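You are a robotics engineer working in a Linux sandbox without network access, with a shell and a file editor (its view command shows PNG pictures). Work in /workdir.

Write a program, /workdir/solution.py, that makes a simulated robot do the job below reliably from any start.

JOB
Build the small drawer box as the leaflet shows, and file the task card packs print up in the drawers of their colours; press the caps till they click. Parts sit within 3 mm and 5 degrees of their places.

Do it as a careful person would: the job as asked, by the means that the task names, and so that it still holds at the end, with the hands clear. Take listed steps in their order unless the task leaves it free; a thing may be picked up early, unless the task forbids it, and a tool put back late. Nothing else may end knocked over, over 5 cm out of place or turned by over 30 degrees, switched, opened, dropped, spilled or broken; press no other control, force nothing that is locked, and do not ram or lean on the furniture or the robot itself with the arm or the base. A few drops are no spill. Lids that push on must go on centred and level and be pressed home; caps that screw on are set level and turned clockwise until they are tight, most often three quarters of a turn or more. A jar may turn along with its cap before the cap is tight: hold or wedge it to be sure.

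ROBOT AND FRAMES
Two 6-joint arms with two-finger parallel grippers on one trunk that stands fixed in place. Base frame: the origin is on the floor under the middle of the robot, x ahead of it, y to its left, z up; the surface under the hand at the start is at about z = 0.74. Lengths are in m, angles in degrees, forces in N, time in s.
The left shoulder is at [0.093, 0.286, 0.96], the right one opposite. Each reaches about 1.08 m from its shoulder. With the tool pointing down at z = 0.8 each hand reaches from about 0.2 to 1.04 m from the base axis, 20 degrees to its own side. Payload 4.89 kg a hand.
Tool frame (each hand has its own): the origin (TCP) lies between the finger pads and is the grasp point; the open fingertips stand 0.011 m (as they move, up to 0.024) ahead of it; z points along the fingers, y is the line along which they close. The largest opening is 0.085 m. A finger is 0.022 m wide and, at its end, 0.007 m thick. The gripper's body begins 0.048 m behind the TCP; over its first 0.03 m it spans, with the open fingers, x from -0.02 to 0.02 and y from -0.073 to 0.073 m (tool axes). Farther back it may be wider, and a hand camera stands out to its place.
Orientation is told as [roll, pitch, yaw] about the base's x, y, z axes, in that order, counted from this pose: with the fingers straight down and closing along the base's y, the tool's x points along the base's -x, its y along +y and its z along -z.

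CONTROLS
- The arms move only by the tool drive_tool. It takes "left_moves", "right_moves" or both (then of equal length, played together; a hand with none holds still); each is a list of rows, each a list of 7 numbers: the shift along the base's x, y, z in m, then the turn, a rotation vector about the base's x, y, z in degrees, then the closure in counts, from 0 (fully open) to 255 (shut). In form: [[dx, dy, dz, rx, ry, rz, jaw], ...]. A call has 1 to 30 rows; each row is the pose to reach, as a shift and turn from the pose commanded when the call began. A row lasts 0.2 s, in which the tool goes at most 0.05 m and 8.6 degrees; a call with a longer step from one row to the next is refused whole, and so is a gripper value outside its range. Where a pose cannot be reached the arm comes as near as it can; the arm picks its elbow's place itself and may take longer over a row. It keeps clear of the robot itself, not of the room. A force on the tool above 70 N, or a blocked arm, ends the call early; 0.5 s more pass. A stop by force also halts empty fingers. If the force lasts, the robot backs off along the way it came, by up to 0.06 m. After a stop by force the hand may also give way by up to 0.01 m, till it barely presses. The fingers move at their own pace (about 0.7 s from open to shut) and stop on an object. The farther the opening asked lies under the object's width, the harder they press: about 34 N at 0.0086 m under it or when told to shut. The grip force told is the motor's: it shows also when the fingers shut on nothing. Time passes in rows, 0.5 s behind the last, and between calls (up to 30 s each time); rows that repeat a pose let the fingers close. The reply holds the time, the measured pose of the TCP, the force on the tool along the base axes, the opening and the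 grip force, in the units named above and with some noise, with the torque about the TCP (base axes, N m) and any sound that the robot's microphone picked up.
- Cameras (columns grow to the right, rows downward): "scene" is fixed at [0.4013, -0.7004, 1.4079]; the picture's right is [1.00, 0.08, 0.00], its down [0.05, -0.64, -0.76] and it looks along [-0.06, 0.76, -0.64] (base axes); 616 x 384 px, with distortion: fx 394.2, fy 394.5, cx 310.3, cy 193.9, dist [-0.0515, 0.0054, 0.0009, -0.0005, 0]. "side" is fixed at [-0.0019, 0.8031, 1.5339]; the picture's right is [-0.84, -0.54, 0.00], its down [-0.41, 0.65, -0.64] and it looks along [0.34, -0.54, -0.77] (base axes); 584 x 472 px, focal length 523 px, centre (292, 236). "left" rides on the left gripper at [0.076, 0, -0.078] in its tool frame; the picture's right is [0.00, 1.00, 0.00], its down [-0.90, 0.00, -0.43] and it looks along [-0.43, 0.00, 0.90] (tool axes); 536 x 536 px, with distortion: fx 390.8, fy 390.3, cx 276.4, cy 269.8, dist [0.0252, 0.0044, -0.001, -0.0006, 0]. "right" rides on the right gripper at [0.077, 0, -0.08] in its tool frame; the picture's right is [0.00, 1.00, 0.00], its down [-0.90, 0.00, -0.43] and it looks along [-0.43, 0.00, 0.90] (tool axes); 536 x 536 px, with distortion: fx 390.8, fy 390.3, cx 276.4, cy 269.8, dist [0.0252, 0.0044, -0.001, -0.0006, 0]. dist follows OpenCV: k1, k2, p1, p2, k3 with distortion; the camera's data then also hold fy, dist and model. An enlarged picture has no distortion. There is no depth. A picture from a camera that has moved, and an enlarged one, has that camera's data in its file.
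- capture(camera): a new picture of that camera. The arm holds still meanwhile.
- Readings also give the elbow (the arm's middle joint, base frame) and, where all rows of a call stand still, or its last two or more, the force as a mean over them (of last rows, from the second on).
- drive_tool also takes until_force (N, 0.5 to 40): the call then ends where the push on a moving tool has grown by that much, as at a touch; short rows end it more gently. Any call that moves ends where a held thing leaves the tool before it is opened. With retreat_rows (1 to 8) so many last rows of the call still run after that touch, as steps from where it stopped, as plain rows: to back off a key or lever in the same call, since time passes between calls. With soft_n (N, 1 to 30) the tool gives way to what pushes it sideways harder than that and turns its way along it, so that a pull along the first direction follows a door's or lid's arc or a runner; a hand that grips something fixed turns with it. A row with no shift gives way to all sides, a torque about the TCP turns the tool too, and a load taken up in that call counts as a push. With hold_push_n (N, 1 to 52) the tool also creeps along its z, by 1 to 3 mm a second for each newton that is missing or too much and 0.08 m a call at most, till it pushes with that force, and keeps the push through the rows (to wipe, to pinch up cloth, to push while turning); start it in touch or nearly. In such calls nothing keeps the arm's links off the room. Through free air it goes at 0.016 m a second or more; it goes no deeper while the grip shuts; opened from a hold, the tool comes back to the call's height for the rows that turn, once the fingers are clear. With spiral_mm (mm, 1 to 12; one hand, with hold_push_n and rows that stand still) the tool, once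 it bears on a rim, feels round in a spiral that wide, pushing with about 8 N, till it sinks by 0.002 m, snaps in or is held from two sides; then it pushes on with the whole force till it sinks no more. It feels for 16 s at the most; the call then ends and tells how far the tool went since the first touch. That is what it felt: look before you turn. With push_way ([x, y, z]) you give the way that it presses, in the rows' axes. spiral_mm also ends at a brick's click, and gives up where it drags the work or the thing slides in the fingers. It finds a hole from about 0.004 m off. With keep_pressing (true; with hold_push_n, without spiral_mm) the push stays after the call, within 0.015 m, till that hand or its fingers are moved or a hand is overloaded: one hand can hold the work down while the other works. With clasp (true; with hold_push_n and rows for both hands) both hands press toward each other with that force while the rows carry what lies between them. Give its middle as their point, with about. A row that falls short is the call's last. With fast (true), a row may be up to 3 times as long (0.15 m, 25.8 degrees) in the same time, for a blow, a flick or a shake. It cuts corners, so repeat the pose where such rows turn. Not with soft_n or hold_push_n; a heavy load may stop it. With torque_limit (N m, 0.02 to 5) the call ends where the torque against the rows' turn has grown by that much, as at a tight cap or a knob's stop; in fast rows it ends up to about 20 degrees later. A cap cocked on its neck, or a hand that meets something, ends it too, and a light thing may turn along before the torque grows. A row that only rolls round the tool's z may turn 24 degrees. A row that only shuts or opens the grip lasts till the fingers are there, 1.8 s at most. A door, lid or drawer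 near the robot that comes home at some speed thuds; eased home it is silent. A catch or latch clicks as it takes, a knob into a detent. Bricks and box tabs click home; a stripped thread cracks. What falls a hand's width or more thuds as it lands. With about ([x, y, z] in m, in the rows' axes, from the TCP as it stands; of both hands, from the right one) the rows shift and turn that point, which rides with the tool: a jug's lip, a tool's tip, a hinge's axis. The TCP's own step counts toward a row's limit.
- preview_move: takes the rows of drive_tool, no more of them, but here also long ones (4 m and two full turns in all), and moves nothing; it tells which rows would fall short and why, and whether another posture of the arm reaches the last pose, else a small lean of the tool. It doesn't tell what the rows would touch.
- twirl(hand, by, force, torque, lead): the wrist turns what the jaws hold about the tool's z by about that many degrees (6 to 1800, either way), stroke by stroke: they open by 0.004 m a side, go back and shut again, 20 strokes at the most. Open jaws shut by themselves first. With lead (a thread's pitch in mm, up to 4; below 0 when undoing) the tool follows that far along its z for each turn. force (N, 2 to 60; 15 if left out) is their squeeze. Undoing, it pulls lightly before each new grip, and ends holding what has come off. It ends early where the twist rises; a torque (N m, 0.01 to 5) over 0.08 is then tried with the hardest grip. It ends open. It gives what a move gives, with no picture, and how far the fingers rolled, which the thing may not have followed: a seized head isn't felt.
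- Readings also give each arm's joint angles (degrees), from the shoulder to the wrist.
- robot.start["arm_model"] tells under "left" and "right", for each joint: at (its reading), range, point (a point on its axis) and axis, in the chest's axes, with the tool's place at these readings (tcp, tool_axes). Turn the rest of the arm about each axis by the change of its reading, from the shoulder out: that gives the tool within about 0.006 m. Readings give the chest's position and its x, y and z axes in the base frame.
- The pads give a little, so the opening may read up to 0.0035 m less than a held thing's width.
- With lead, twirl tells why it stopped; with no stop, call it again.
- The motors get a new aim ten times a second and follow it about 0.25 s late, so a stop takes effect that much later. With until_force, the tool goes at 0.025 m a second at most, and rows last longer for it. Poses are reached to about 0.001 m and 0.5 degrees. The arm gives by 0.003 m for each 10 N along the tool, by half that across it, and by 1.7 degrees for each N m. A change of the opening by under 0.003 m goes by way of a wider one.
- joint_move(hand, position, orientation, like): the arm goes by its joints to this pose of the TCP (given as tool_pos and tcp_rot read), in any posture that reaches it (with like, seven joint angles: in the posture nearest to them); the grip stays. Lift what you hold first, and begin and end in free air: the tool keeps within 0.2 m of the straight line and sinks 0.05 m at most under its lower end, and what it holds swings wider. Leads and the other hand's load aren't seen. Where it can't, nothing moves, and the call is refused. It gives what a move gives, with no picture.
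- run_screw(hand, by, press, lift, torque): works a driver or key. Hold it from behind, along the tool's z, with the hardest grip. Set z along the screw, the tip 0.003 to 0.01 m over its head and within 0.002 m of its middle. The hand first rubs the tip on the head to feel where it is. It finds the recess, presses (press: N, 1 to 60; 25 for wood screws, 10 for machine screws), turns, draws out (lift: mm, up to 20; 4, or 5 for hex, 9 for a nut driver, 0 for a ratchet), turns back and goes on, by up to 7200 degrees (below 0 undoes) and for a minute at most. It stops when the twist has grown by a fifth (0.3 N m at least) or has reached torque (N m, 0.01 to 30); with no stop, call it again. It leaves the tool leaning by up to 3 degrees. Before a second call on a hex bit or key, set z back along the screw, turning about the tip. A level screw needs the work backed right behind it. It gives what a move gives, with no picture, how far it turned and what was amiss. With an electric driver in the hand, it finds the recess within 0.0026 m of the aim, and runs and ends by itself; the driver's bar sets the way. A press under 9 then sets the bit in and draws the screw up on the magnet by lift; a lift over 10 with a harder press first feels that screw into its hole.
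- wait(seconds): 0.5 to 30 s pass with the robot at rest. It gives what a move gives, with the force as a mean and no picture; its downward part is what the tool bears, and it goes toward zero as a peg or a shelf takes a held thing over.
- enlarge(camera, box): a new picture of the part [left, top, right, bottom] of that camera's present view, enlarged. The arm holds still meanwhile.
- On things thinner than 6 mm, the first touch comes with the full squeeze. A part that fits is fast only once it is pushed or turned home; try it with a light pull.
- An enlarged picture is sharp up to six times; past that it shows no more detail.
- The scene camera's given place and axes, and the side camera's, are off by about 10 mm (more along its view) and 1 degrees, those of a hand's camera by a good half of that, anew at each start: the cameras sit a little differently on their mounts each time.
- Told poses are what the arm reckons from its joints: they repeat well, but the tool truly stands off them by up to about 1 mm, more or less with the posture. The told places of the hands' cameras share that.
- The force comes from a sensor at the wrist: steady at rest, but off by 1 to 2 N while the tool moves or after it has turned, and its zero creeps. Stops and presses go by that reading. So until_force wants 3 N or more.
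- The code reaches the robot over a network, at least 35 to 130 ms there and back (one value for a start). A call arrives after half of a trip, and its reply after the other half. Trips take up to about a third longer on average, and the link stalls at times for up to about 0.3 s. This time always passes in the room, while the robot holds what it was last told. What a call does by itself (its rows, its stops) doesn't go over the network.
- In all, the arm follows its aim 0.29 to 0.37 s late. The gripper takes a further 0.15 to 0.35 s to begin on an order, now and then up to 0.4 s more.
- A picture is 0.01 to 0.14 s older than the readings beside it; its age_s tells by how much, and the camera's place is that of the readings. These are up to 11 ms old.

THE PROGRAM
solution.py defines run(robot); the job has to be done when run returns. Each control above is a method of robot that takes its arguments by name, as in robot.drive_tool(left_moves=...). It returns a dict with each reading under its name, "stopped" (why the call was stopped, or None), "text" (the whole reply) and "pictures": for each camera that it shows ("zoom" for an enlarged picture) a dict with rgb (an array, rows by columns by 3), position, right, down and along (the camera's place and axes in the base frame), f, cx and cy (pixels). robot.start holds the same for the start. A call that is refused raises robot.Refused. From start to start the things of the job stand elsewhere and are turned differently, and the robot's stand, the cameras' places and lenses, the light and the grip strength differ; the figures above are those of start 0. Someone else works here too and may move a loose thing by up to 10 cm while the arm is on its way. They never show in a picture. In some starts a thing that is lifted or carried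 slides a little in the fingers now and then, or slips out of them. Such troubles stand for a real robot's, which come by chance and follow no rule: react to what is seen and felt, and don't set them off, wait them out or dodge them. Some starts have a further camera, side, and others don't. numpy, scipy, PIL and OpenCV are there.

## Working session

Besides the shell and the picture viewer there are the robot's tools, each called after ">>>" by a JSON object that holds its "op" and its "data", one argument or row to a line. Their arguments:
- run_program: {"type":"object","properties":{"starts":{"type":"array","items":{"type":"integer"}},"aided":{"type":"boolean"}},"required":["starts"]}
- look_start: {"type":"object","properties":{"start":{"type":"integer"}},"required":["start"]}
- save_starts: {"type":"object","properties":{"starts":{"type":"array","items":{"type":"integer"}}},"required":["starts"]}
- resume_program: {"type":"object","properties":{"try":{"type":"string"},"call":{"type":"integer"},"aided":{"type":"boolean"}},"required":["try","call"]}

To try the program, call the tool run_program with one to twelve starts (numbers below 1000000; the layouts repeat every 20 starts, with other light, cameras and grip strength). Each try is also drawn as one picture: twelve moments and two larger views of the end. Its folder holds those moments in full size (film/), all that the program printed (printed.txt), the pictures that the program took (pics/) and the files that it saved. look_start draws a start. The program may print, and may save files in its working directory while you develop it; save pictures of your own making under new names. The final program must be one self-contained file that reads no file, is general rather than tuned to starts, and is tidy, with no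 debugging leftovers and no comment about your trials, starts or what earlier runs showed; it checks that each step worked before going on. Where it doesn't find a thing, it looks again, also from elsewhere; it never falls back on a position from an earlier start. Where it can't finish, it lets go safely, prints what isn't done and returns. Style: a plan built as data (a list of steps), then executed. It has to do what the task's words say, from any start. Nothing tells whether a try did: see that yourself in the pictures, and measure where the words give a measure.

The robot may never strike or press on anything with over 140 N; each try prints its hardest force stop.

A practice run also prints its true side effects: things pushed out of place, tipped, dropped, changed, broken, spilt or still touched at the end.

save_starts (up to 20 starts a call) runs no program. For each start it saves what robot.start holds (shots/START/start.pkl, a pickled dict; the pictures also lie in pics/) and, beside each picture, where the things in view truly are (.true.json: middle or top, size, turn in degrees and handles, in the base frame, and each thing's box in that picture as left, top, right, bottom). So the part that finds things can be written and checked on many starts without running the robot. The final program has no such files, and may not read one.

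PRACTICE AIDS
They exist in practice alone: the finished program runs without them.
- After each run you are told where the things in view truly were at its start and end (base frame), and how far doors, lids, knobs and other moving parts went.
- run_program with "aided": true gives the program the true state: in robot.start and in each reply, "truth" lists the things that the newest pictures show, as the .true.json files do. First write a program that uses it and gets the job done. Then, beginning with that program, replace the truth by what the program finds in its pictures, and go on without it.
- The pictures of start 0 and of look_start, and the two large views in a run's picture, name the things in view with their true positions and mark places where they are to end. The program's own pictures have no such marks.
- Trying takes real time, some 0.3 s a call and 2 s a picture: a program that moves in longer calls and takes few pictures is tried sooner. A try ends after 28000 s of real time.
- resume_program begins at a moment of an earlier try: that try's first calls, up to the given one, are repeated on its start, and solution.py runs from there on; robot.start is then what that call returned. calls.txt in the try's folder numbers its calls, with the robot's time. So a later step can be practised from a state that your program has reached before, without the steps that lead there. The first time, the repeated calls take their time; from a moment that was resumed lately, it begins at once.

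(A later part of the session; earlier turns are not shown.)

```bash
cd /workdir; cat src/f_job.py; cat devtail.py; cat build.sh lg.sh fails.sh ed.py sf.py
```

```text
# ---------------------------------------------------------------- places

LANE = Kind("lane", Shape([box(88, 76, (0, 30)), box(66, (-184, 0), (0, 30))], []), [])
BACK_SLOT = shift(0, 47.5, FLOOR)
SIDE_SLOTS = (shift(58.75, 0, FLOOR), level(-58.75, 0, FLOOR, 180))
SHELVES = [shift(z=FLOOR + 33 * k) for k in range(len(COLOURS))]
AJAR = (-58, -58, -58, -20)
POCKETS = [shift(25.5 * side, 0, 4) for side in SIDES]
DROP = 6.0
PLATE_SEAT = shift(z=POST_TOP)
CAP_SEATS = [shift(x, y, POST_TOP + 5.5) for x, y in PINS]


def holding(hand, pose):
    """The tool's pose that gives the held thing this pose."""
    return pose @ inverse(hand.load.offset)


def upright(pose, height=0.0):
    """The pose stood straight, about the point at this height on its axis."""
    return level(*apply(pose, [0, 0, height]), yaw_of(pose)) @ shift(z=-height)


def turns(thing, pose):
    """All the poses in which the thing is the same as in this one."""
    return [pose @ turn(z=yaw) for yaw in range(0, 360, thing.kind.period)]


def table_area(bench):
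    """The part of the table that is sure to be there: all between the things, and back to the leaflet's stand."""
    points = [point[:2] for thing in bench.parts + bench.boards for point in thing.hull()]
    points += [(bench.leaflet.pose[0, 3] + 170, point[1]) for board in bench.boards for point in board.hull()]
    return cv2.convexHull(np.float32(points))


def on_table(bench, points):
    return all(cv2.pointPolygonTest(bench.area, point[:2].tolist(), False) >= 0 for point in points)


def in_lane(bench, site):
    lane = Thing(LANE, offset=site)
    return [thing for thing in bench.parts if thing is not bench.frame and not thing.carrier
            and lane.distances(apply(thing.pose, skin(thing.kind.bounds, 15))).min() < 0]


def choose_site(bench):
    """Where the frame can stand on the bare table with its front to the robot and room for a drawer before it."""
    floor, tall = patch(70, 60, 3, 20), skin(FRAME.bounds, 30)
    x, y = bench.frame.pose[:2, 3]
    options = []
    for dx, dy in itertools.product(range(-140, 141, 20), range(-130, 131, 10)):
        site = level(x + dx, y + dy, TABLE, -90)
        flat = min([50, *(board.distances(apply(site, floor)).min() for board in bench.boards)])
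        room = min(thing.distances(apply(site, tall)).min() for thing in (bench.leaflet, bench.back, *bench.sides))
        if flat > 10 and room > 25 and site[0, 3] > 390 and on_table(bench, apply(site, corners(BASE))):
            options.append((len(in_lane(bench, site)) - min(flat, 30) / 15 - min(room, 70) / 25 - site[0, 3] / 200, site))
    if not options:
        raise Setback("there is no room to build the box")
    return min(options, key=lambda option: option[0])[1]


def free_places(bench, thing):
    """Poses just over roomy, flat and near places where the thing could be laid; one that is upside down comes onto its side."""
    lane, reach = Thing(LANE, offset=bench.site), np.linalg.norm(thing.kind.bounds[1, :2])
    low, high = bench.area[:, 0].min(axis=0), bench.area[:, 0].max(axis=0)
    spots = patch((max(low[0], 240), high[0]), (low[1], high[1]), TABLE + 10, 12)
    rooms = np.min([other.distances(spots) - 30 * (other.hull()[:, 2].max() > TABLE + 60)
                    for other in (lane, *bench.around(thing, *bench.boards))], axis=0) - reach
    options = []
    for spot, room in zip(spots[rooms > 2], rooms[rooms > 2]):
        if on_table(bench, dots(ring(*spot, reach), 50)):
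            rim = dots(ring(*spot[:2], TABLE + 3, max(reach, 40)), 20)
            on_board = np.any([board.distances(rim) < 0 for board in bench.boards] or [[False]], axis=0)
            cramped = min(np.linalg.norm(spot[:2] - hand.base) for hand in bench.hands) < 295
            cost = np.linalg.norm(spot - thing.pose[:3, 3]) / 15 - min(room, 25) + 25 * (on_board.any() != on_board.all()) + 25 * cramped
            options.append((cost, level(*spot[:2], TABLE + 6 * on_board.any(), yaw_of(thing.pose))))
    places = []
    for _, place in sorted(options, key=lambda option: option[0]):
        if len(places) < 3 and all(distance(place, other) > 20 for other in places):
            places.append(place)
    rests = [raised(thing.kind.tipped(tip), DROP) for tip in ((90, -90) if tilt_of(thing.pose) > 135 else (0,))]
    return [place @ turn(z=yaw) @ rest for place in places for yaw in range(0, 360, 45) for rest in rests]


# ---------------------------------------------------------------- carrying

def lift(hand):
    hand.move(raised(hand.pose, 30), step=12, rest=0)


def lay_down(bench, hand, goal):
    """Sets the held thing down and looks whether it stands there."""
    thing = hand.load
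    bench.travel(hand, holding(hand, raised(goal, 30)))
    bench.check_load(hand, hand.look(thing.hull(10)))
    hand.move(holding(hand, raised(goal, 14)), rest=1)
    hand.move(holding(hand, raised(goal, -1.5)), step=2.5, until_force=5)
    if tilt_of(hand.pose @ DOWN) > 40 and hand.stopped:
        hand.move(raised(hand.pose, 1.5), rest=0)
    bench.release(hand)
    thing.put(goal)
    hand.rise(HOVER)
    if not bench.confirm(thing, [hand.look(thing.hull(12))], identify):
        bench.lose(thing, "does not lie where it was put")


def lay_aside(bench, thing):
    taken = bench.take(thing, free_places(bench, thing), thing.kind.grips)
    if not taken:
        bench.lose(thing, "is out of reach")
    hand, goal = taken
    lift(hand)
    lay_down(bench, hand, raised(goal, -DROP))


def fetch(bench, thing, goals, holds=None):
    """Lifts the thing so that it can go to one of the goals, by way of free places if need be."""
    for _ in range(4):
        taken = bench.take(thing, goals, holds or thing.kind.grips)
        if taken:
            lift(taken[0])
            return taken
        if thing.kind not in (SIDE, BACK):
            lay_aside(bench, thing)
    bench.lose(thing, "is out of reach")


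def clear_lane(bench, site, wanted):
    for thing in in_lane(bench, site):
        if thing is not wanted:
            lay_aside(bench, thing)


def measure_frame(bench, hand=None):
    frame = bench.frame
    if not bench.confirm(frame, bench.look_at(frame, hand=hand)):
        bench.lose(frame, "is not where it was")
    frame.put(upright(frame.pose, 70))


def prepare(bench, thing, goals, holds=None):
    """Measures the frame with the hand that is going to bring this thing to it."""
    choice = bench.choose(thing, goals, holds or thing.kind.grips)
    measure_frame(bench, choice and choice[0])


def aim(bench, view):
    """Measures the frame in a picture from the hand that holds a part over it."""
    frame = bench.frame
    found = fit(FRAME.shape, frame.pose, [view], (1.5, 1.5, 0.5, 0.2, 0.2, 0.7), bench.screens(frame), axes=PLATE_SEAT)
    if found.support < 0.6:
        bench.lose(frame, "is not where it was")
    frame.put(upright(found.pose, POST_TOP))


def feel_in(hand, mouth, depth, offsets):
    """Lowers the held part from over the mouth into it, trying these offsets till it goes in.

    It always comes down in stages, because the joints have some play and settle only while they turn one way.
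    """
    for offset in offsets:
        place = mouth @ shift(*offset)
        hand.move(holding(hand, raised(place, 14)), step=5, rest=0, until_force=10)
        for height in (7, 2):
            hand.move(holding(hand, raised(place, height)), step=5, rest=0, until_force=8)
        hand.move(holding(hand, raised(place, -depth)), step=1.2, rest=1, until_force=5)
        if not hand.stopped:
            return shift(*offset)
    raise Setback(f"the {hand.load.name} does not go in")


def leave_seated(bench, hand, carrier, seat, wider=14.0):
    """Lets go of the held thing in its seat and measures how it sits."""
    thing = hand.load
    bench.release(hand, carrier, wider)
    thing.offset = seat
    hand.rise(HOVER)
    check_seated(bench, thing, seat, [hand.look(thing.hull(12))])


def check_seated(bench, thing, seat, views):
    """Checks the thing in these views and, where they leave a doubt, along with its carrier in new ones."""
    if bench.confirm(thing, views) and lies_at(thing, thing.carrier.pose @ seat):
        return
    thing.offset = seat
    views = bench.look_at(thing, 3, 30)
    bench.confirm(thing.carrier, views)
    if not bench.confirm(thing, views):
        bench.lose(thing, "is not to be seen in its place")
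    if not lies_at(thing, thing.carrier.pose @ seat):
        raise Setback(f"the {thing.name} does not sit in its place")


# ---------------------------------------------------------------- the steps

def put_back(bench):
    """Sets down what a hand still holds where it came from."""
    for hand in bench.hands:
        if hand.load:
            thing = hand.load
            if hand.gap > 1:
                bench.travel(hand, raised(hand.source, 50))
                hand.move(raised(hand.source, -1), step=4, until_force=8)
            bench.release(hand)
            thing.lost = True
            hand.rise(HOVER)


def hands_empty(bench):
    return not any(hand.load for hand in bench.hands)


def survey(bench):
    views, spots = [], []
    for hand in bench.hands:
        own = bench.overview(hand)
        hand.mount = CAMERA_MOUNT
        spots.append(calibrate(hand, own))
        hand.white = table_colour(own)
        views += own
    bench.leaflet = find_leaflet(np.vstack(spots), views)
    for name, things in itertools.groupby([thing for thing in bench.parts if thing.lost], lambda thing: thing.name):
        if name == SIDE.name:
            views += bench.look_at(bench.back, 2, 70)
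        if not bench.spot(list(things), views):
            raise Setback(f"a {name} is not to be seen")
    bench.racks = [fixture("rack", box(*((34, 12) if panel is bench.back else (16, 34)), (0, 42)), panel.pose)
                   for panel in (bench.back, *bench.sides)]
    bench.boards = find_boards(views, bench.frame.pose[:2, 3])
    bench.area = table_area(bench)
    bench.site = choose_site(bench)


def surveyed(bench):
    return bench.site is not None


def find_strays(bench):
    for thing in bench.parts:
        if thing.lost:
            bench.find_again(thing)


def all_found(bench):
    return not any(thing.lost for thing in bench.parts)


def stand_frame(bench):
    clear_lane(bench, bench.site, bench.frame)
    lay_down(bench, *fetch(bench, bench.frame, [bench.site]))


def frame_stands(bench):
    in_use = any(thing.carrier is bench.frame for thing in bench.parts)
    return surveyed(bench) and lies_at(bench.frame, bench.site, *((120, 25) if in_use else (8, 4)))


def fit_panel(bench, panel, slot):
    if panel.kind is BACK:
        prepare(bench, panel, turns(panel, bench.frame.pose @ slot))
    hand, goal = fetch(bench, panel, turns(panel, bench.frame.pose @ slot))
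    slot = inverse(bench.frame.pose) @ goal
    panel.bound = bench.frame, slot
    # Outside the frame the panel's near end stands out against the light table.
    bench.travel(hand, holding(hand, bench.frame.pose @ shift(*24 * unit(slot[:2, 3]), PIN_TOP + 4) @ slot))
    ends = panel.hull(7)
    bench.check_load(hand, hand.look(ends[apply(inverse(hand.pose), ends)[:, 0] > 0]))
    aim(bench, hand.look())
    goal = bench.frame.pose @ slot
    hand.move(holding(hand, raised(goal, PIN_TOP - 4)))
    offsets = [(0, 0), (0.6, 0), (-0.6, 0), (0, 0.9), (0, -0.9), (1.2, 0), (-1.2, 0), (0.6, 0.9), (-0.6, -0.9), (-0.6, 0.9), (0.6, -0.9)]
    goal = goal @ feel_in(hand, raised(goal, POST_TOP - FLOOR), 7, offsets if panel.kind is SIDE else [o[::-1] for o in offsets])
    hand.move(holding(hand, raised(goal, 4)), step=5, rest=0, until_force=15)
    hand.move(holding(hand, raised(goal, -5)), step=1.5, until_force=6)
    if panel.pose[2, 3] > goal[2, 3] + 12:
        raise Setback(f"the {panel.name} sticks in its grooves")
    leave_seated(bench, hand, bench.frame, slot)


def in_frame(bench, thing, seat):
    return thing.carrier is bench.frame and not thing.lost and lies_at(thing, bench.frame.pose @ seat)


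def enter_drawer(bench, drawer, shelf):
    """Brings the drawer's back end onto its runners; gives the hand and the line that it went in on."""
    clear_lane(bench, bench.frame.pose, drawer)
    prepare(bench, drawer, [bench.frame.pose @ drawer.bound[1]], FRONT_GRIPS)
    hand, _ = fetch(bench, drawer, [bench.frame.pose @ drawer.bound[1]], FRONT_GRIPS)
    goal = bench.frame.pose @ shelf
    bench.travel(hand, holding(hand, goal @ shift(0, -122, 12)))
    bench.check_load(hand, hand.look())
    for x, z in ((0, 1), (0, 1.9), (0.9, 1), (-0.9, 1), (0, 0.2), (0.9, 2), (-0.9, 2), (0, 2.9), (1.8, 1), (-1.8, 1), (0, -0.6)):
        way = goal @ shift(x, 0, z)
        for y in (-108, -99, -94):
            hand.move(holding(hand, way @ shift(y=y)), step=10, rest=0)
        hand.move(holding(hand, way @ shift(y=-74)), step=2, until_force=3)
        if not hand.stopped:
            return hand, way
    hand.move(holding(hand, goal @ shift(0, -122, 3)), step=10)
    raise Setback(f"the {drawer.name} catches at the opening")


def start_drawer(bench, drawer, shelf, ajar):
    drawer.bound = bench.frame, shelf @ shift(y=ajar)
    hand, way = enter_drawer(bench, drawer, shelf)
    hand.move(holding(hand, way @ shift(y=ajar)), step=4, until_force=8)
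    bench.release(hand, bench.frame)
    drawer.offset = drawer.bound[1] @ turn(x=2)
    hand.rise(HOVER)
    views = bench.look_at(drawer, margin=50, hand=hand)
    bench.confirm(bench.frame, views)
    if not bench.confirm(drawer, views) or not on_shelf(bench, drawer, shelf, ajar):
        bench.lose(drawer, "does not rest on its runners")


def on_shelf(bench, drawer, shelf, ajar):
    return drawer.carrier is bench.frame and not drawer.lost and any(
        lies_at(drawer, bench.frame.pose @ shelf @ shift(y=y), 8, 9) for y in range(ajar, 1, 2))


def file_pack(bench, pack, drawer):
    others = [other.pose for other in bench.parts if other.carrier is drawer and other is not pack]
    pocket = max(POCKETS, key=lambda place: min((distance(drawer.pose @ place, other) for other in others), default=0))
    pack.bound = drawer, pocket
    hand, goal = fetch(bench, pack, [drawer.pose @ raised(pocket, 21)])
    bench.travel(hand, holding(hand, goal @ shift(0, -38, 20)))
    view = hand.look()
    bench.check_load(hand, view)
    if not bench.confirm(drawer, [view]):
        bench.lose(drawer, "is not where it was")
    tools = [holding(hand, drawer.pose @ raised(pocket, height)) for height in np.arange(10, 26, 0.5)]
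    tool = next((tool for tool in tools if bench.gaps(hand.body(tool, min(hand.gap + 9, FULL_GAP)), hand).min() > 1.3), None)
    if tool is None:
        raise Setback(f"the {pack.name} has slid too far in the fingers")
    hand.move(raised(tool, 22), step=15, rest=0)
    hand.move(raised(tool, 12), rest=0, until_force=6)
    hand.move(tool, step=3, until_force=4)
    if hand.stopped and distance(hand.pose, tool) > 3:
        bench.lose(drawer, "is in the way of the pack")
    leave_seated(bench, hand, drawer, pocket, 9)
< truncated lines 343-348 >
def shut_drawer(bench, drawer, shelf):
    """Pushes the drawer home with a fingertip on each side of its knob."""
    def pushing(y):
        return bench.frame.pose @ shelf @ shift(y=y) @ PUSH

    def depth():
        return (inverse(bench.frame.pose) @ drawer.pose)[1, 3]

    hands = [hand for hand in bench.hands if hand.reaches(pushing(-90)) and hand.reaches(pushing(0))]
    hand = min(hands or bench.hands, key=lambda hand: np.linalg.norm(hand.base - drawer.pose[:2, 3]))
    measure_frame(bench, hand)
    bench.travel(hand, raised(pushing(depth() - 16), 40))
    hand.grip(36)
    hand.move(pushing(depth() - 14), step=15, rest=0)
    reach = 0.0
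    for _ in range(3):
        hand.move(pushing(reach), step=3, until_force=5)
        drawer.put(bench.frame.pose @ shelf @ shift(y=reach - distance(hand.pose, pushing(reach))), bench.frame)
        hand.move(pushing(depth() - 12), rest=0)
        if not bench.confirm(drawer, [hand.look()]) or depth() > -1.3:
            break
        reach = min(reach - depth(), 4)
    hand.move(pushing(depth() - 30), step=15, rest=0)
    hand.rise(HOVER)
    check_seated(bench, drawer, shelf, [])


def fit_plate(bench, plate, seat):
    prepare(bench, plate, turns(plate, bench.frame.pose @ seat))
    hand, goal = fetch(bench, plate, turns(plate, bench.frame.pose @ seat))
    seat = inverse(bench.frame.pose) @ goal
    plate.bound = bench.frame, seat
    bench.travel(hand, holding(hand, raised(goal, 32)))
    bench.check_load(hand, hand.look())
    goal = goal @ feel_in(hand, raised(goal, PIN_TOP - POST_TOP), 7, [(0, 0), (1.5, 0), (-1.5, 0), (0, 1.5), (0, -1.5)])
    hand.move(holding(hand, raised(goal, -3)), step=2, until_force=8)
    leave_seated(bench, hand, bench.frame, seat)


def press_cap(bench, cap, seat):
    hand, goal = fetch(bench, cap, turns(cap, raised(bench.frame.pose @ seat, 10)))
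    seat = inverse(bench.frame.pose) @ raised(goal, -10)
    # Held a little away from the camera, the cap leaves its pin in view.
    bench.travel(hand, holding(hand, raised(goal, 18)) @ shift(x=-14))
    bench.check_load(hand, hand.look(cap.hull(10)))
    aim(bench, hand.look())
    goal, clicks = bench.frame.pose @ seat, hand.clicks
    goal = goal @ feel_in(hand, raised(goal, PIN_TOP - seat[2, 3]), 5, [(0, 0), (1.4, 0), (-1.4, 0), (0, 1.4), (0, -1.4)])
    for push in (14, 8, 8):
        hand.move(holding(hand, raised(goal, -12)), step=1, until_force=push)
        if hand.clicks > clicks:
            leave_seated(bench, hand, bench.frame, seat)
            return
    raise Setback("the cap does not click")


def clear_hands(bench):
    bench.make_way(None)


def hands_clear(bench):
    return all(distance(hand.pose, hand.rest) < 30 for hand in bench.hands)


# ---------------------------------------------------------------- the plan

TRIES, ROUNDS = 6, 150


@dataclass(eq=False)
class Step:
    """What to do, and how to tell that it is done."""
    text: str
    action: object
    done: object
    arguments: tuple = ()


def make_plan(bench):
    plan = [Step("free the hands", put_back, hands_empty),
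            Step("find the parts", survey, surveyed),
            Step("find what has moved", find_strays, all_found),
            Step("stand the frame with its front to the robot", stand_frame, frame_stands),
            Step("slide in the back panel", fit_panel, in_frame, (bench.back, BACK_SLOT))]
    plan += [Step(f"slide in side panel {k}", fit_panel, in_frame, pair) for k, pair in enumerate(zip(bench.sides, SIDE_SLOTS), 1)]
    for colour, shelf, ajar in zip(COLOURS, SHELVES, AJAR):
        drawer = bench.drawers[colour]
        plan.append(Step(f"start the {colour} drawer on its runners", start_drawer, on_shelf, (drawer, shelf, ajar)))
        plan += [Step(f"file {colour} pack {k}", file_pack, filed, (pack, drawer)) for k, pack in enumerate(bench.packs[colour], 1)]
        plan.append(Step(f"shut the {colour} drawer", shut_drawer, in_frame, (drawer, shelf)))
    plan.append(Step("set the top plate on the pins", fit_plate, in_frame, (bench.plate, PLATE_SEAT)))
    plan += [Step(f"press on cap {k}", press_cap, in_frame, pair) for k, pair in enumerate(zip(bench.caps, CAP_SEATS), 1)]
    return plan + [Step("take the hands away", clear_hands, hands_clear)]


def run(robot):
    """Always does the first step of the plan that is not done, so a mishap leads back to the step that mends it."""
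    def open_steps():
        return [step for step in plan if not step.done(bench, *step.arguments)]

    def attempt(step):
        try:
            step.action(bench, *step.arguments)
        except (Setback, robot.Refused) as setback:
            print(f"While trying to {step.text}: {setback}.")
        return step.done(bench, *step.arguments)

    bench = Bench(robot)
    plan, failures = make_plan(bench), Counter()
    for _ in range(ROUNDS):
        step = next(iter(open_steps()), None)
        if not step or failures[step] == TRIES:
            break
        failures[step] = 0 if attempt(step) else failures[step] + 1
    for step in (plan[0], plan[-1]):
        if step in open_steps():
            attempt(step)
    undone = "; ".join(step.text for step in open_steps())
    print(f"Not done: {undone}." if undone else "The box is built and the packs are filed.")


# ======== development only
import pickle, time, traceback, os, sys
np.set_printoptions(precision=1,suppress=True,linewidth=170)
def vec(T): return np.r_[T[:3,3],rotation_of(T)]
LOG=open('log.txt','w',buffering=1)
def log(*a): print(*a,file=LOG)
os.makedirs('v',exist_ok=True)
_T=Counter(); _N=Counter(); RESUME=None; LAX=False
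_n=[0]; _truth=[None]; _calls=[0]
_vi=View.__init__
def _init(self,hand,picture):
    _vi(self,hand,picture); self.n=-1
    if 'position' in picture:
        self.n=_n[0]; _n[0]+=1
        pic={k:v for k,v in picture.items() if k!='rgb'}; pic['png']=cv2.imencode('.jpg',np.asarray(picture['rgb']),[1,98,cv2.IMWRITE_JPEG_SAMPLING_FACTOR,cv2.IMWRITE_JPEG_SAMPLING_FACTOR_444])[1]
        pickle.dump(dict(hand=hand.name,pose=hand.pose,gap=hand.gap,picture=pic,truth=_truth[0]),open(f'v/{self.n}.pkl','wb'))
View.__init__=_init
_fit=fit; _k=[0]
KINDS={'frame':FRAME,'side':SIDE,'back':BACK,'drawer':DRAWER,'pack':PACK,'plate':PLATE,'cap':CAP}
def _name(shape): return next((n for n,k in KINDS.items() if k.shape is shape),None)
def fit(shape,guess,views,spread,others=(),**kw):
    r=_fit(shape,guess,views,spread,others,**kw); nm=_name(shape)
    if views and views[0].n>=0 and not (sys._getframe(1).f_code.co_name=='measure' and sys._getframe(2).f_locals.get('found') and r.support<.85):
        _k[0]+=1; r.k=_k[0]
        pickle.dump(dict(name=nm or vars(shape),guess=guess,views=[v.n for v in views],spread=spread,kw=kw,others=[(s.solids,p) for s,p in others],pose=r.pose),open(f'v/f{_k[0]}.pkl','wb'))
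        pickle.dump({h.name:(h.mount,h.white) for h in _B[0].hands},open('v/hands.pkl','wb'))
        f=sys._getframe(1)
        while f.f_code.co_name in ('<genexpr>','settle','identify','confirm','<listcomp>'): f=f.f_back
        if not _quiet[0]: log(f'  fit{_k[0]} {f.f_code.co_name} {nm} v{[v.n for v in views]} s={r.support:.2f} n={sum(len(m[1]) for m in r.matches)} d={vec(inverse(guess)@r.pose)} at {r.pose[:3,3]}')
    return r
_quiet=[0]; _id=identify
def identify(kind,guess,views,others):
    k=_k[0]; _quiet[0]=1
    try: r=_id(kind,guess,views,others)
    finally: _quiet[0]=0
    f=sys._getframe(1)
    while f.f_code.co_name in ('<genexpr>','confirm','<listcomp>'): f=f.f_back
    log(f'  fit{getattr(r,"k",0)} {f.f_code.co_name} id {kind.name} s={r.support:.2f} n={sum(len(m[1]) for m in r.matches)} d={vec(inverse(guess)@r.pose)} at {r.pose[:3,3]} tilt {tilt_of(r.pose):.0f}'); return r
_ag=agreement
def agreement(*a):
    r=_ag(*a); log(f'    agree {r:.2f}'); return r
class Spy:
    def __init__(s,r):
        s.r=r; s.start=r.start; s.Refused=r.Refused
        if RESUME: s.start=dict(r.start,pictures={n:s.capture(camera=n)['pictures'][n] for n in ('left','right')})
    def __getattr__(s,n):
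        def call(**kw):
            _calls[0]+=1
            t=time.time(); r=getattr(s.r,n)(**kw); _T[n]+=time.time()-t; _N[n]+=1; _truth[0]=r.get('truth',_truth[0])
            if n=='drive_tool':
                h='left' if 'left_moves' in kw else 'right'; o={k:v for k,v in kw.items() if 'moves' not in k}
                f=sys._getframe(1)
                while f.f_code.co_name in ('drive','move','grip'): f=f.f_back
                extra={k:v for k,v in r.items() if 'sound' in k or 'hear' in k}
                log(f"    #{_calls[0]} {f.f_code.co_name} {h[0]} {np.array(r[h+'_tool_pos'])*1000} F{np.array(r[h+'_wrist_force'])} g{r[h+'_finger_gap']*1000:.1f}",o or '',(r['stopped'] or '')[:90],extra or '',[l for l in r['text'].split('\n') if any(w in l for w in ('click','thud','sound'))] or '')
            if n=='preview_move' and 'fall short' in r['text']: log('    PREVIEW',list(kw),len(list(kw.values())[0]),r['text'][:400].replace('\n',' | '))
            return r
        return call
def _save(b,text):
    if b.site is not None and not any(h.load for h in b.hands) and not os.path.exists(f'v/{text}.state'): pickle.dump(dict(parts=[(t.offset,b.parts.index(t.carrier) if t.carrier in b.parts else None,t.lost) for t in b.parts],hands=[(h.mount,h.white,h.jaw) for h in b.hands],leaflet=b.leaflet.pose,boards=[(t.name,t.kind.bounds,t.pose) for t in b.boards],racks=[(t.name,t.kind.bounds,t.pose) for t in b.racks],bound=[t.bound and (b.parts.index(t.bound[0]),t.bound[1]) for t in b.parts],site=b.site,area=b.area),open(f'v/{text}.state','wb'))
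def _load(b,run,text):
    d=pickle.load(open(f'/workdir/runs/{run}/v/{text}.state','rb'))
    for t,(o,c,l) in zip(b.parts,d['parts']): t.offset,t.carrier,t.lost=o,None if c is None else b.parts[c],l
    for h,x in zip(b.hands,d['hands']): h.mount,h.white,h.jaw=x
    b.leaflet=Thing(LEAFLET,offset=d['leaflet'],lost=False); b.boards=[fixture(*x) for x in d['boards']]; b.site,b.area=d['site'],d['area']; b.racks=[fixture(*x) for x in d['racks']]
    for t,x in zip(b.parts,d['bound']): t.bound=x and (b.parts[x[0]],x[1])
_B=[None]; _mp=make_plan; _run=run
def make_plan(bench):
    _B[0]=bench; plan=_mp(bench); t0=time.time()
    def wrapped(step):
        def action(*a):
            log(f'STEP {step.text} t={time.time()-t0:.0f} cpu={time.process_time():.0f} call={_calls[0]}')
            _save(bench,_calls[0])
            try: return step.action(*a)
            except Exception as e:
                log('  FAIL',step.text,':',repr(e),[f'{f.name}:{f.lineno}' for f in traceback.extract_tb(e.__traceback__)[1:]])
                if not (LAX and 'sit in its place' in str(e)): raise
        return Step(step.text,action,step.done,step.arguments)
    if RESUME:
        _load(bench,*RESUME)
    return [wrapped(s) for s in plan if not any(w in s.text for w in SKIP)]
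def run(robot):
    t0=time.time()
    try: _run(Spy(robot))
    except Exception as e: print(repr(e)); log(traceback.format_exc())
    log(f'END t={time.time()-t0:.0f} cpu={time.process_time():.0f} pics={_n[0]}',{k:(_N[k],round(v)) for k,v in _T.items()})
#!/bin/bash
# usage: build.sh final | build.sh dev "skip1,skip2"
cd /workdir; cat src/*.py > solution.py
if [ "$1" != final ]; then cat devtail.py >> solution.py; echo "SKIP=[w for w in '$2'.split(',') if w]" >> solution.py; [ -f extra.py ] && cat extra.py >> solution.py; fi
python3 -m py_compile solution.py && wc -l solution.py
#!/bin/bash
# lg.sh START "from step text" [max lines]
f=$(ls -d /workdir/runs/*_start$1 | tail -1)/log.txt
sed -n "/STEP.*$2/,\$p" $f | sed -E 's/  +/ /g; s/\[ /[/g; s/ \]/]/g; s/\{.until_force.: ([0-9]+)\}/uf\1/; s/stopped in row [0-9]+ \([a-z]+ hand\): /STOP /' | cut -c1-170 | head -n ${3:-150}
#!/bin/bash
# fails.sh RUNNO
for d in /workdir/runs/$1_*; do echo "== $(basename $d)"; grep -E "FAIL|^END|Error" $d/log.txt | sed -E "s/Setback\(//; s/ \{.drive_tool.*//; s/[']//g; s/  +/ /g" | cut -c1-${2:-170}; done
import glob
def sub(old,new,count=1):
    hits=[p for p in glob.glob('/workdir/src/*.py') if old in open(p).read()]
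    assert len(hits)>=1,('missing',old)
    if count==1: assert len(hits)==1 and open(hits[0]).read().count(old)==1,('ambiguous',old)
    for p in hits: s=open(p).read(); open(p,'w').write(s.replace(old,new))
def redef(name,new):
    "replace a top-level function or a method by name"
    import re
    for p in glob.glob('/workdir/src/*.py'):
        L=open(p).read().split('\n')
        for i,l in enumerate(L):
            m=re.match(r'( *)def '+name+r'\(',l)
            if m:
                ind=len(m.group(1)); j=i+1
                while j<len(L) and (not L[j].strip() or len(L[j])-len(L[j].lstrip())>ind): j+=1
                if new.strip():
                    while not L[j-1].strip(): j-=1
                open(p,'w').write('\n'.join(L[:i]+(new.strip('\n').split('\n') if new.strip() else [])+L[j:])); return
    raise KeyError(name)
# sf.py RUN fit numbers... : draws fits ; vN draws plain view
exec(open('/workdir/off.py').read())
KINDS={'frame':FRAME,'side':SIDE,'back':BACK,'drawer':DRAWER,'pack':PACK,'plate':PLATE,'cap':CAP}
def rundir(r): return sorted(glob.glob(f'/workdir/runs/{r}*'))[-1] if not r.startswith('s') else sorted(glob.glob(f'/workdir/runs/*_start{r[1:]}'))[-1]
def getview(R,n):
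    d=pickle.load(open(f'{R}/v/{n}.pkl','rb')); h=fake(d['hand']); h.pose,h.gap=d['pose'],d['gap']
    try: h.mount,h.white=pickle.load(open(f'{R}/v/hands.pkl','rb'))[h.name]
    except FileNotFoundError: pass
    v=View(h,dict(d['picture'],rgb=cv2.imdecode(d['picture']['png'],1))); v.truth=d['truth']; v.n=n; return v
def getfit(R,k):
    f=pickle.load(open(f'{R}/v/f{k}.pkl','rb')); f['views']=[getview(R,n) for n in f['views']]
    if isinstance(f['name'],str): f['shape']=KINDS[f['name']].shape
    else: f['shape']=Shape([],[]); f['shape'].__dict__.update(f['name'])
    f['others']=[(Shape(s,[]),p) for s,p in f['others']]; return f
def refit(f,**kw): return fit(f['shape'],f['guess'],f['views'],kw.get('spread',f['spread']),f['others'],**f['kw'])
def show(v,f=None,pose=None,S=536,label=''):
    sc=S/536; im=cv2.resize((255*(v.rgb/255)**.7).astype('u1')[:,:,::-1],(S,S),interpolation=cv2.INTER_CUBIC if sc>=1 else cv2.INTER_AREA)
    if f:
        _,px,nn=edge_samples(f['shape'],f['pose'] if pose is None else pose,v,f['others'],True)
        if len(px):
            off=np.abs(v.edge_table(px,nn,5)[0][:,10])
            for p,o in zip(px,off): cv2.circle(im,tuple(int(round(x*16)) for x in (p+.5)*sc-.5),14,(0,255,0) if o<1.2 else (0,0,255),-1,16,4)
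    cv2.putText(im,f'{label} v{v.n}',(4,16),0,.5,(0,255,255),1,16); return im
if __name__=='__main__':
    import os
    R=rundir(sys.argv[1]); ims=[]; S=int(os.environ.get('S',500))
    for a in sys.argv[2:]:
        if a[0]=='v': ims.append(show(getview(R,int(a[1:])),S=S))
        else: f=getfit(R,int(a)); ims+=[show(v,f,S=S,label='f'+a) for v in f['views']]
    sheet(ims,min(len(ims),1610//S))
```

```bash
cd /workdir; sed -n 340,350p src/f_job.py; ./lg.sh 2 "start the green" 130
```

```text
    if hand.stopped and distance(hand.pose, tool) > 3:
        bench.lose(drawer, "is in the way of the pack")
    leave_seated(bench, hand, drawer, pocket, 9)


def filed(bench, pack, drawer):
    return pack.carrier is drawer and not pack.lost and any(lies_at(pack, drawer.pose @ pocket, 3, 5) for pocket in POCKETS)


def shut_drawer(bench, drawer, shelf):
    """Pushes the drawer home with a fingertip on each side of its knob."""
STEP start the green drawer on its runners t=416 cpu=52 call=201
 #204 route l [277.9 79.5 838.8] F[0.6 0. 0.4] g85.1 
 fit225 approach id pack s=0.96 n=180 d=[0.8 0.5 -1.6 0.1 0.3 -0.1] at [266. 72.6 739.4] tilt 0
 #206 approach l [277.9 79.5 838.8] F[0.5 0. 0.3] g56.3 
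 #207 approach l [277.3 80. 792.9] F[0.4 0.2 0.3] g56.3 
 #208 approach l [276.7 79.4 771.4] F[0.1 -0.1 0.3] g56.3 uf8 
 fit226 stays pack v[49] s=0.94 n=177 d=[0.3 -0.1 0.1 -0. -0.4 0.1] at [265.9 72.9 739.5]
 #210 take l [276.7 79.4 771.4] F[0. 0.1 -0.3] g40.0 
 #211 lift l [276.4 79.4 801.8] F[0.2 0.5 -0.8] g40.0 
 #213 route l [376. -129.1 808.7] F[-0.2 -1. -2.5] g40.0 
 fit227 measure pack v[50] s=0.97 n=147 d=[-0. -0.1 0.6 -0.1 -0. 0.1] at [369.3 -118.4 776.7]
 #215 lay_down l [375.7 -128.6 792.1] F[0.5 -0.7 -2.3] g40.0 
 #216 lay_down l [376. -128.9 777.5] F[-0.4 -0.3 0.7] g40.0 uf5 STOP the force on the tool changed by as much as was asked; the c 
 #217 release l [376. -128.9 777.5] F[-0.4 -0.1 0.4] g53.9 
 #218 rise l [375.8 -128.6 842.4] F[-0.4 -0.8 -0.6] g53.9 
 #219 rise l [375.8 -128.6 842.5] F[-0.3 -0.6 -0.3] g85.1 
 fit228 lay_down id pack s=0.97 n=183 d=[-0. -0. -0.6 -0.1 0. -0.1] at [369.1 -118.1 745.4] tilt 0
 #223 route l [558.5 -21.1 1039.9] F[-0.2 0.6 0.7] g85.1 
 #226 route l [501.5 120.4 1040.1] F[-0.2 -1.2 -0.8] g85.1 
 fit229 measure_frame frame v[53, 52] s=0.97 n=1720 d=[-0.3 -0.4 -0.4 -0.1 0. 0.] at [488.3 98. 739.1]
 #230 route l [382. 261.4 843.2] F[-0.4 -1. -0.7] g85.1 
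 fit230 approach id drawer s=0.77 n=254 d=[-0.6 -0.4 -0.1 0.2 0.8 -0.] at [424.7 280. 744.9] tilt 0
 agree 1.00
 #232 approach l [382.1 261.4 843.3] F[-0.4 -0.8 -0.3] g21.6 
 #233 approach l [383.3 262.1 807.8] F[-0.6 -1. -0.7] g21.6 
 #234 approach l [382.4 262. 777.5] F[1. 0.1 -0.4] g21.6 uf8 
 fit232 stays drawer v[55] s=0.85 n=156 d=[-0.1 -0. -0.9 -0.2 0.6 -0.] at [424.7 280.1 744.]
 #236 take l [382.4 262. 777.5] F[0.8 0.2 0.] g2.9 
 #237 lift l [382.2 262.1 807.2] F[0.2 0.2 -1.2] g2.9 
 #239 route l [324.4 80.8 795.9] F[0.1 -0.4 -1.1] g2.9 
 fit233 measure drawer v[56] s=0.71 n=103 d=[-0.3 0.1 -1.1 0.1 0.9 0.1] at [366.8 99.1 762.2]
 #241 enter_drawer l [337.6 81.6 788.2] F[-0.5 0.3 -1.2] g2.9 
 #242 enter_drawer l [347.7 81.7 787.7] F[-0.3 -0.7 -1.3] g2.9 
 #243 enter_drawer l [352. 82.5 787.2] F[0.2 -0.1 -1.3] g2.9 
 #244 enter_drawer l [356.6 82.1 787.4] F[-0.4 0.4 -0.5] g2.9 uf3 STOP the force on the tool changed by as much as was asked; the c 
 #245 enter_drawer l [337.7 81.8 788.4] F[0.9 0.3 -0.3] g2.9 
 #246 enter_drawer l [347.2 82.4 788.9] F[0. 0.4 -0.5] g2.9 
 #247 enter_drawer l [352.2 81.7 788.7] F[0.2 -0.1 -0.5] g2.9 
 #248 enter_drawer l [358.9 82.3 787.5] F[0.1 0.5 -0.2] g3.3 uf3 STOP the force on the tool changed by as much as was asked; the c 
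 #249 enter_drawer l [338.1 80.9 788.3] F[1.2 0.2 -0.1] g2.9 
 #250 enter_drawer l [347.1 80.9 787.2] F[0.8 0.4 -0.1] g2.9 
 #251 enter_drawer l [351.9 81. 788.] F[-0.1 0.4 -0.2] g2.9 
 #252 enter_drawer l [363.9 81.5 787.4] F[1. 0.7 -0.8] g3.3 uf3 STOP the force on the tool changed by as much as was asked; the c 
 #253 enter_drawer l [337.6 82.9 788.1] F[0.6 -0.2 -0.7] g2.9 
 #254 enter_drawer l [346.8 82.8 787.7] F[0.6 -0.1 -0.6] g2.9 
 #255 enter_drawer l [352.1 82.8 787.4] F[-0.4 0.1 -1.1] g2.9 
 #256 enter_drawer l [362.4 83.2 787.1] F[0.5 -0.3 -0.7] g2.9 uf3 STOP the force on the tool changed by as much as was asked; the c 
 #257 enter_drawer l [338.5 81.5 786.9] F[0.9 0. -0.4] g2.9 
 #258 enter_drawer l [346.6 82.3 786.8] F[0.4 0.2 -0.6] g2.9 
 #259 enter_drawer l [352.7 82.1 786.7] F[0.6 -0.3 -0.2] g2.9 
 #260 enter_drawer l [358.4 82.2 786.5] F[0.2 0.1 -0.6] g2.9 uf3 STOP the force on the tool changed by as much as was asked; the c 
 #261 enter_drawer l [338.1 81.4 788.8] F[0.1 -0.2 -0.9] g2.9 
 #262 enter_drawer l [346.5 80.7 789.] F[0. -0.6 -0.2] g2.9 
 #263 enter_drawer l [352.7 80.8 788.3] F[-0.4 0.1 -0.9] g2.9 
 #264 enter_drawer l [365.7 80.8 788.1] F[0.5 -0.3 -0.3] g2.9 uf3 STOP the force on the tool changed by as much as was asked; the c 
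 #265 enter_drawer l [337.8 83. 789.] F[1.3 -0.2 -0.3] g2.9 
 #266 enter_drawer l [346.9 83. 788.7] F[-0.1 -0.2 -0.1] g2.9 
 #267 enter_drawer l [352.6 83.2 788.6] F[0.2 -0.2 0.5] g2.9 
 #268 enter_drawer l [365.9 83. 788.5] F[0.5 0.1 -1.2] g3.3 uf3 STOP the force on the tool changed by as much as was asked; the c 
 #269 enter_drawer l [337.3 82. 789.6] F[0.7 -0.3 -1.2] g2.9 
 #270 enter_drawer l [347.7 82. 789.5] F[-0.1 0.1 -1.3] g2.9 
 #271 enter_drawer l [351.4 81.9 789.2] F[-0.1 0.3 -1.] g2.9 
 #272 enter_drawer l [368.3 81.9 789.1] F[0.3 0. -1.] g2.9 uf3 STOP the force on the tool changed by as much as was asked; the 
 #273 enter_drawer l [337.6 80.3 788.3] F[0.5 -0.5 -0.5] g2.9 
 #274 enter_drawer l [346.8 80.5 787.6] F[0.4 -0.2 -0.7] g2.9 
 #275 enter_drawer l [351.9 80. 787.5] F[0.2 -0.4 -0.8] g2.9 
 #276 enter_drawer l [371.6 80. 787.4] F[-2.7 0.3 -1.] g2.9 uf3 
 #277 start_drawer l [388.3 80.6 787.7] F[-2.9 0.8 -0.6] g3.3 uf8 
 #278 release l [388.8 79.9 787.6] F[-0.1 0.3 -0.1] g16.7 
 #279 rise l [388.9 80.2 853.3] F[0. -0.2 -0.6] g16.7 
 #280 rise l [388.9 80.2 853.4] F[0.4 -0.4 -0.6] g84.7 
 #282 route l [421.6 15. 1039.4] F[0.3 1. 0.9] g84.7 
 #285 route l [399.7 135.8 1039.8] F[0.8 1.1 0.3] g84.7 
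 fit234 start_drawer frame v[58, 57] s=0.37 n=274 d=[-1.1 4.5 -0.6 0.2 0. -3.5] at [492.8 99.1 738.5]
 fit235 start_drawer drawer v[57, 58] s=0.96 n=661 d=[-2.4 0.3 -3.7 6.7 -1.1 1.8] at [430.8 100.4 747.4]
STEP file green pack 1 t=587 cpu=60 call=286
 #288 route l [290. 850.8 1080.2] F[0.6 1.4 2.5] g84.7 
 #291 route r [534.7 -264.3 844.] F[0.3 -1.3 -3.] g85.1 
 #292 route r [534.6 -264.2 844.1] F[0.7 -1.6 -2.6] g85.1 
 fit236 approach id pack s=0.99 n=186 d=[-0.2 1.1 -0.3 1. 0.4 -0.1] at [523.5 -249.5 745.4] tilt 0
 #294 approach r [534.6 -264.2 844.1] F[0.7 -1.3 -2.6] g56.1 
 #295 approach r [534.8 -263. 798.6] F[0.4 -1.4 -2.6] g56.1 
 #296 approach r [534.8 -264.2 778.4] F[-0.3 0.4 -0.3] g56.1 uf8 
 fit237 stays pack v[60] s=0.95 n=179 d=[-0. 0.1 0.1 0. -0.2 -0.1] at [523.4 -249.4 745.5]
 #298 take r [534.8 -264.2 778.5] F[0.1 0.3 0.1] g40.0 
 #299 lift r [535. -264.3 808.2] F[0.2 0.6 -0.9] g40.0 
 #301 route r [363.6 74.4 823.] F[-0.2 0.9 1.9] g40.0 
 #302 route r [363.7 74.7 817.1] F[-0.5 1.2 2.2] g40.0 
 fit238 measure pack v[61] s=0.99 n=142 d=[-0.1 -0.3 0.3 -0.3 0.1 -0.1] at [386.5 74.8 787.5]
 fit239 file_pack drawer v[61] s=0.79 n=114 d=[-0.5 0.6 0.5 1.3 0.2 0.] at [431.3 100.9 747.9]
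 #304 file_pack r [405.1 75.5 818.7] F[-0.5 1.2 2.] g40.0 
 #305 file_pack r [405.3 75.6 808.7] F[0.3 0.1 -0.2] g40.0 uf6 
 #306 file_pack r [404.8 76.1 797.2] F[0. -0.1 -0.1] g40.0 uf4 
 #307 release r [404.9 76.2 797.2] F[0. -0.1 0.5] g48.0 
 #308 rise r [404.4 75.7 862.3] F[0. 0.3 -0.4] g48.0 
 #309 rise r [404.5 75.7 862.4] F[-0.2 -0.1 -0.2] g85.1 
 fit240 check_seated pack v[62] s=1.00 n=130 d=[-0.8 -3.9 0.2 -0.4 0. 0.4] at [427.4 76.2 751.8]
 #312 route r [289.9 -850.5 1079.5] F[-0.1 0.8 1.] g85.1 
 #313 route r [290.2 -849.6 1080.7] F[-0.4 0.9 1.1] g85.1 
 #315 route l [390.3 53.6 1040.2] F[0.1 1.4 2.6] g84.7 
 #318 route l [429.8 234.9 1040.1] F[-0.7 1.7 3.8] g84.7 
 #321 route l [588.9 76.2 1039.3] F[0.1 1.7 2.7] g84.7 
 fit241 check_seated drawer v[63, 65, 64] s=0.98 n=976 d=[0.4 -0.9 -0.7 -0.6 0. 0.5] at [430.5 100.5 747.1]
 fit242 check_seated pack v[63, 65, 64] s=0.99 n=585 d=[-1.2 -2.8 0.4 0.5 -0. 0.] at [427.9 76.2 751.5]
 FAIL file green pack 1 : Setback('the green pack does not sit in its place') ['file_pack:1552', 'leave_seated:1390', 'check_seated:1403']
STEP start the green drawer on its runners t=654 cpu=62 call=322
 #325 route l [607.2 167. 1040.4] F[0.1 1.8 3.] g84.7 
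 #328 route l [466. 85.7 1040.5] F[0.8 0.7 2.8] g84.7 
 fit243 measure_frame frame v[67, 66] s=0.39 n=575 d=[-1.4 2.3 1.5 -0.6 0.1 -3.7] at [490.6 99.4 740.6]
 FAIL start the green drawer on its runners : Setback('the frame is not where it was') ['start_drawer:1517', 'enter_drawer:1499', 'prepare:1356', 'measure_frame:1349', 'l
STEP find what has moved t=663 cpu=63 call=329
 #331 route l [527.2 167.2 1069.7] F[0. 1.4 3.4] g84.7 
 #334 route l [487.8 59.3 1079.5] F[-0.2 1.6 3.1] g84.7 
 #337 route l [488. 236.2 1043.2] F[-0.7 1.7 4.2] g84.7 
 #340 route l [431.5 475.6 1104.9] F[-0.1 1.2 2.2] g84.7 
 #343 route l [680.2 484.4 1114.] F[-0.1 1.1 2.3] g84.7 
 #346 route l [556.5 311.2 1088.8] F[-0.2 0.8 0.9] g84.7 
 #349 route l [695.2 255.1 1123.2] F[-0.6 1.8 2.8] g84.7 
 #352 route l [461. 225.4 1094.4] F[0.2 1.5 2.7] g84.7 
 #355 route l [472.8 235. 1131.7] F[0.1 0.7 1.5] g84.7 
 #358 route l [508.8 114.3 1127.] F[0.4 0.5 2.5] g84.7 
 #361 route l [289.5 850.1 1080.] F[-0.3 1.5 2.7] g84.7 
 #363 route r [430.5 -345.1 1104.3] F[-1. -0.1 -0.2] g85.1 
 #366 route r [681.5 -354.5 1115.] F[-1.1 0.1 -0.1] g85.1 
 #369 route r [556.4 -181.9 1088.2] F[-0.7 -1.2 -2.3] g85.1 
 PREVIEW ['right_moves'] 15 right hand would fall short: row 13, 14, 15 (row 13: joint 3 at its end (1 is at the shoulder); short by 0.004 m and 1.0 degrees; no clear pos
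 PREVIEW ['right_moves'] 28 right hand would fall short: row 26, 27, 28 (row 26: joint 3 at its end (1 is at the shoulder); short by 0.004 m and 0.0 degrees; no clear pos
 #374 route r [460.7 -94.8 1095.5] F[-0.9 0.1 -0.2] g85.1 
 #377 route r [472. -105.5 1131.6] F[-0.6 0. 0.1] g85.1 
 #380 route r [509. 15.6 1126.9] F[-0.4 -0.3 -0.2] g85.1 
```

View /workdir/start0/pics/000_scene.png

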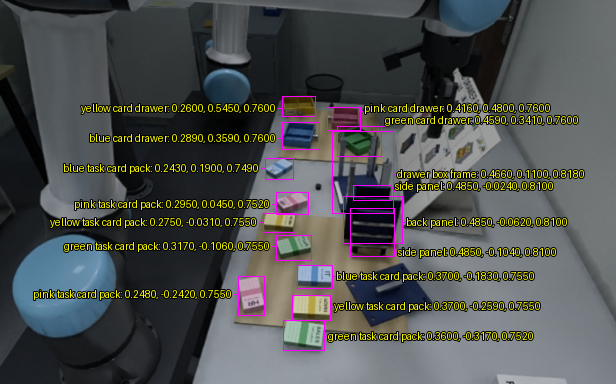

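```bash
cd /workdir; S=536 python3 sf.py 025_start2 230 232 233 235 v61
```

```text
(no output)
```

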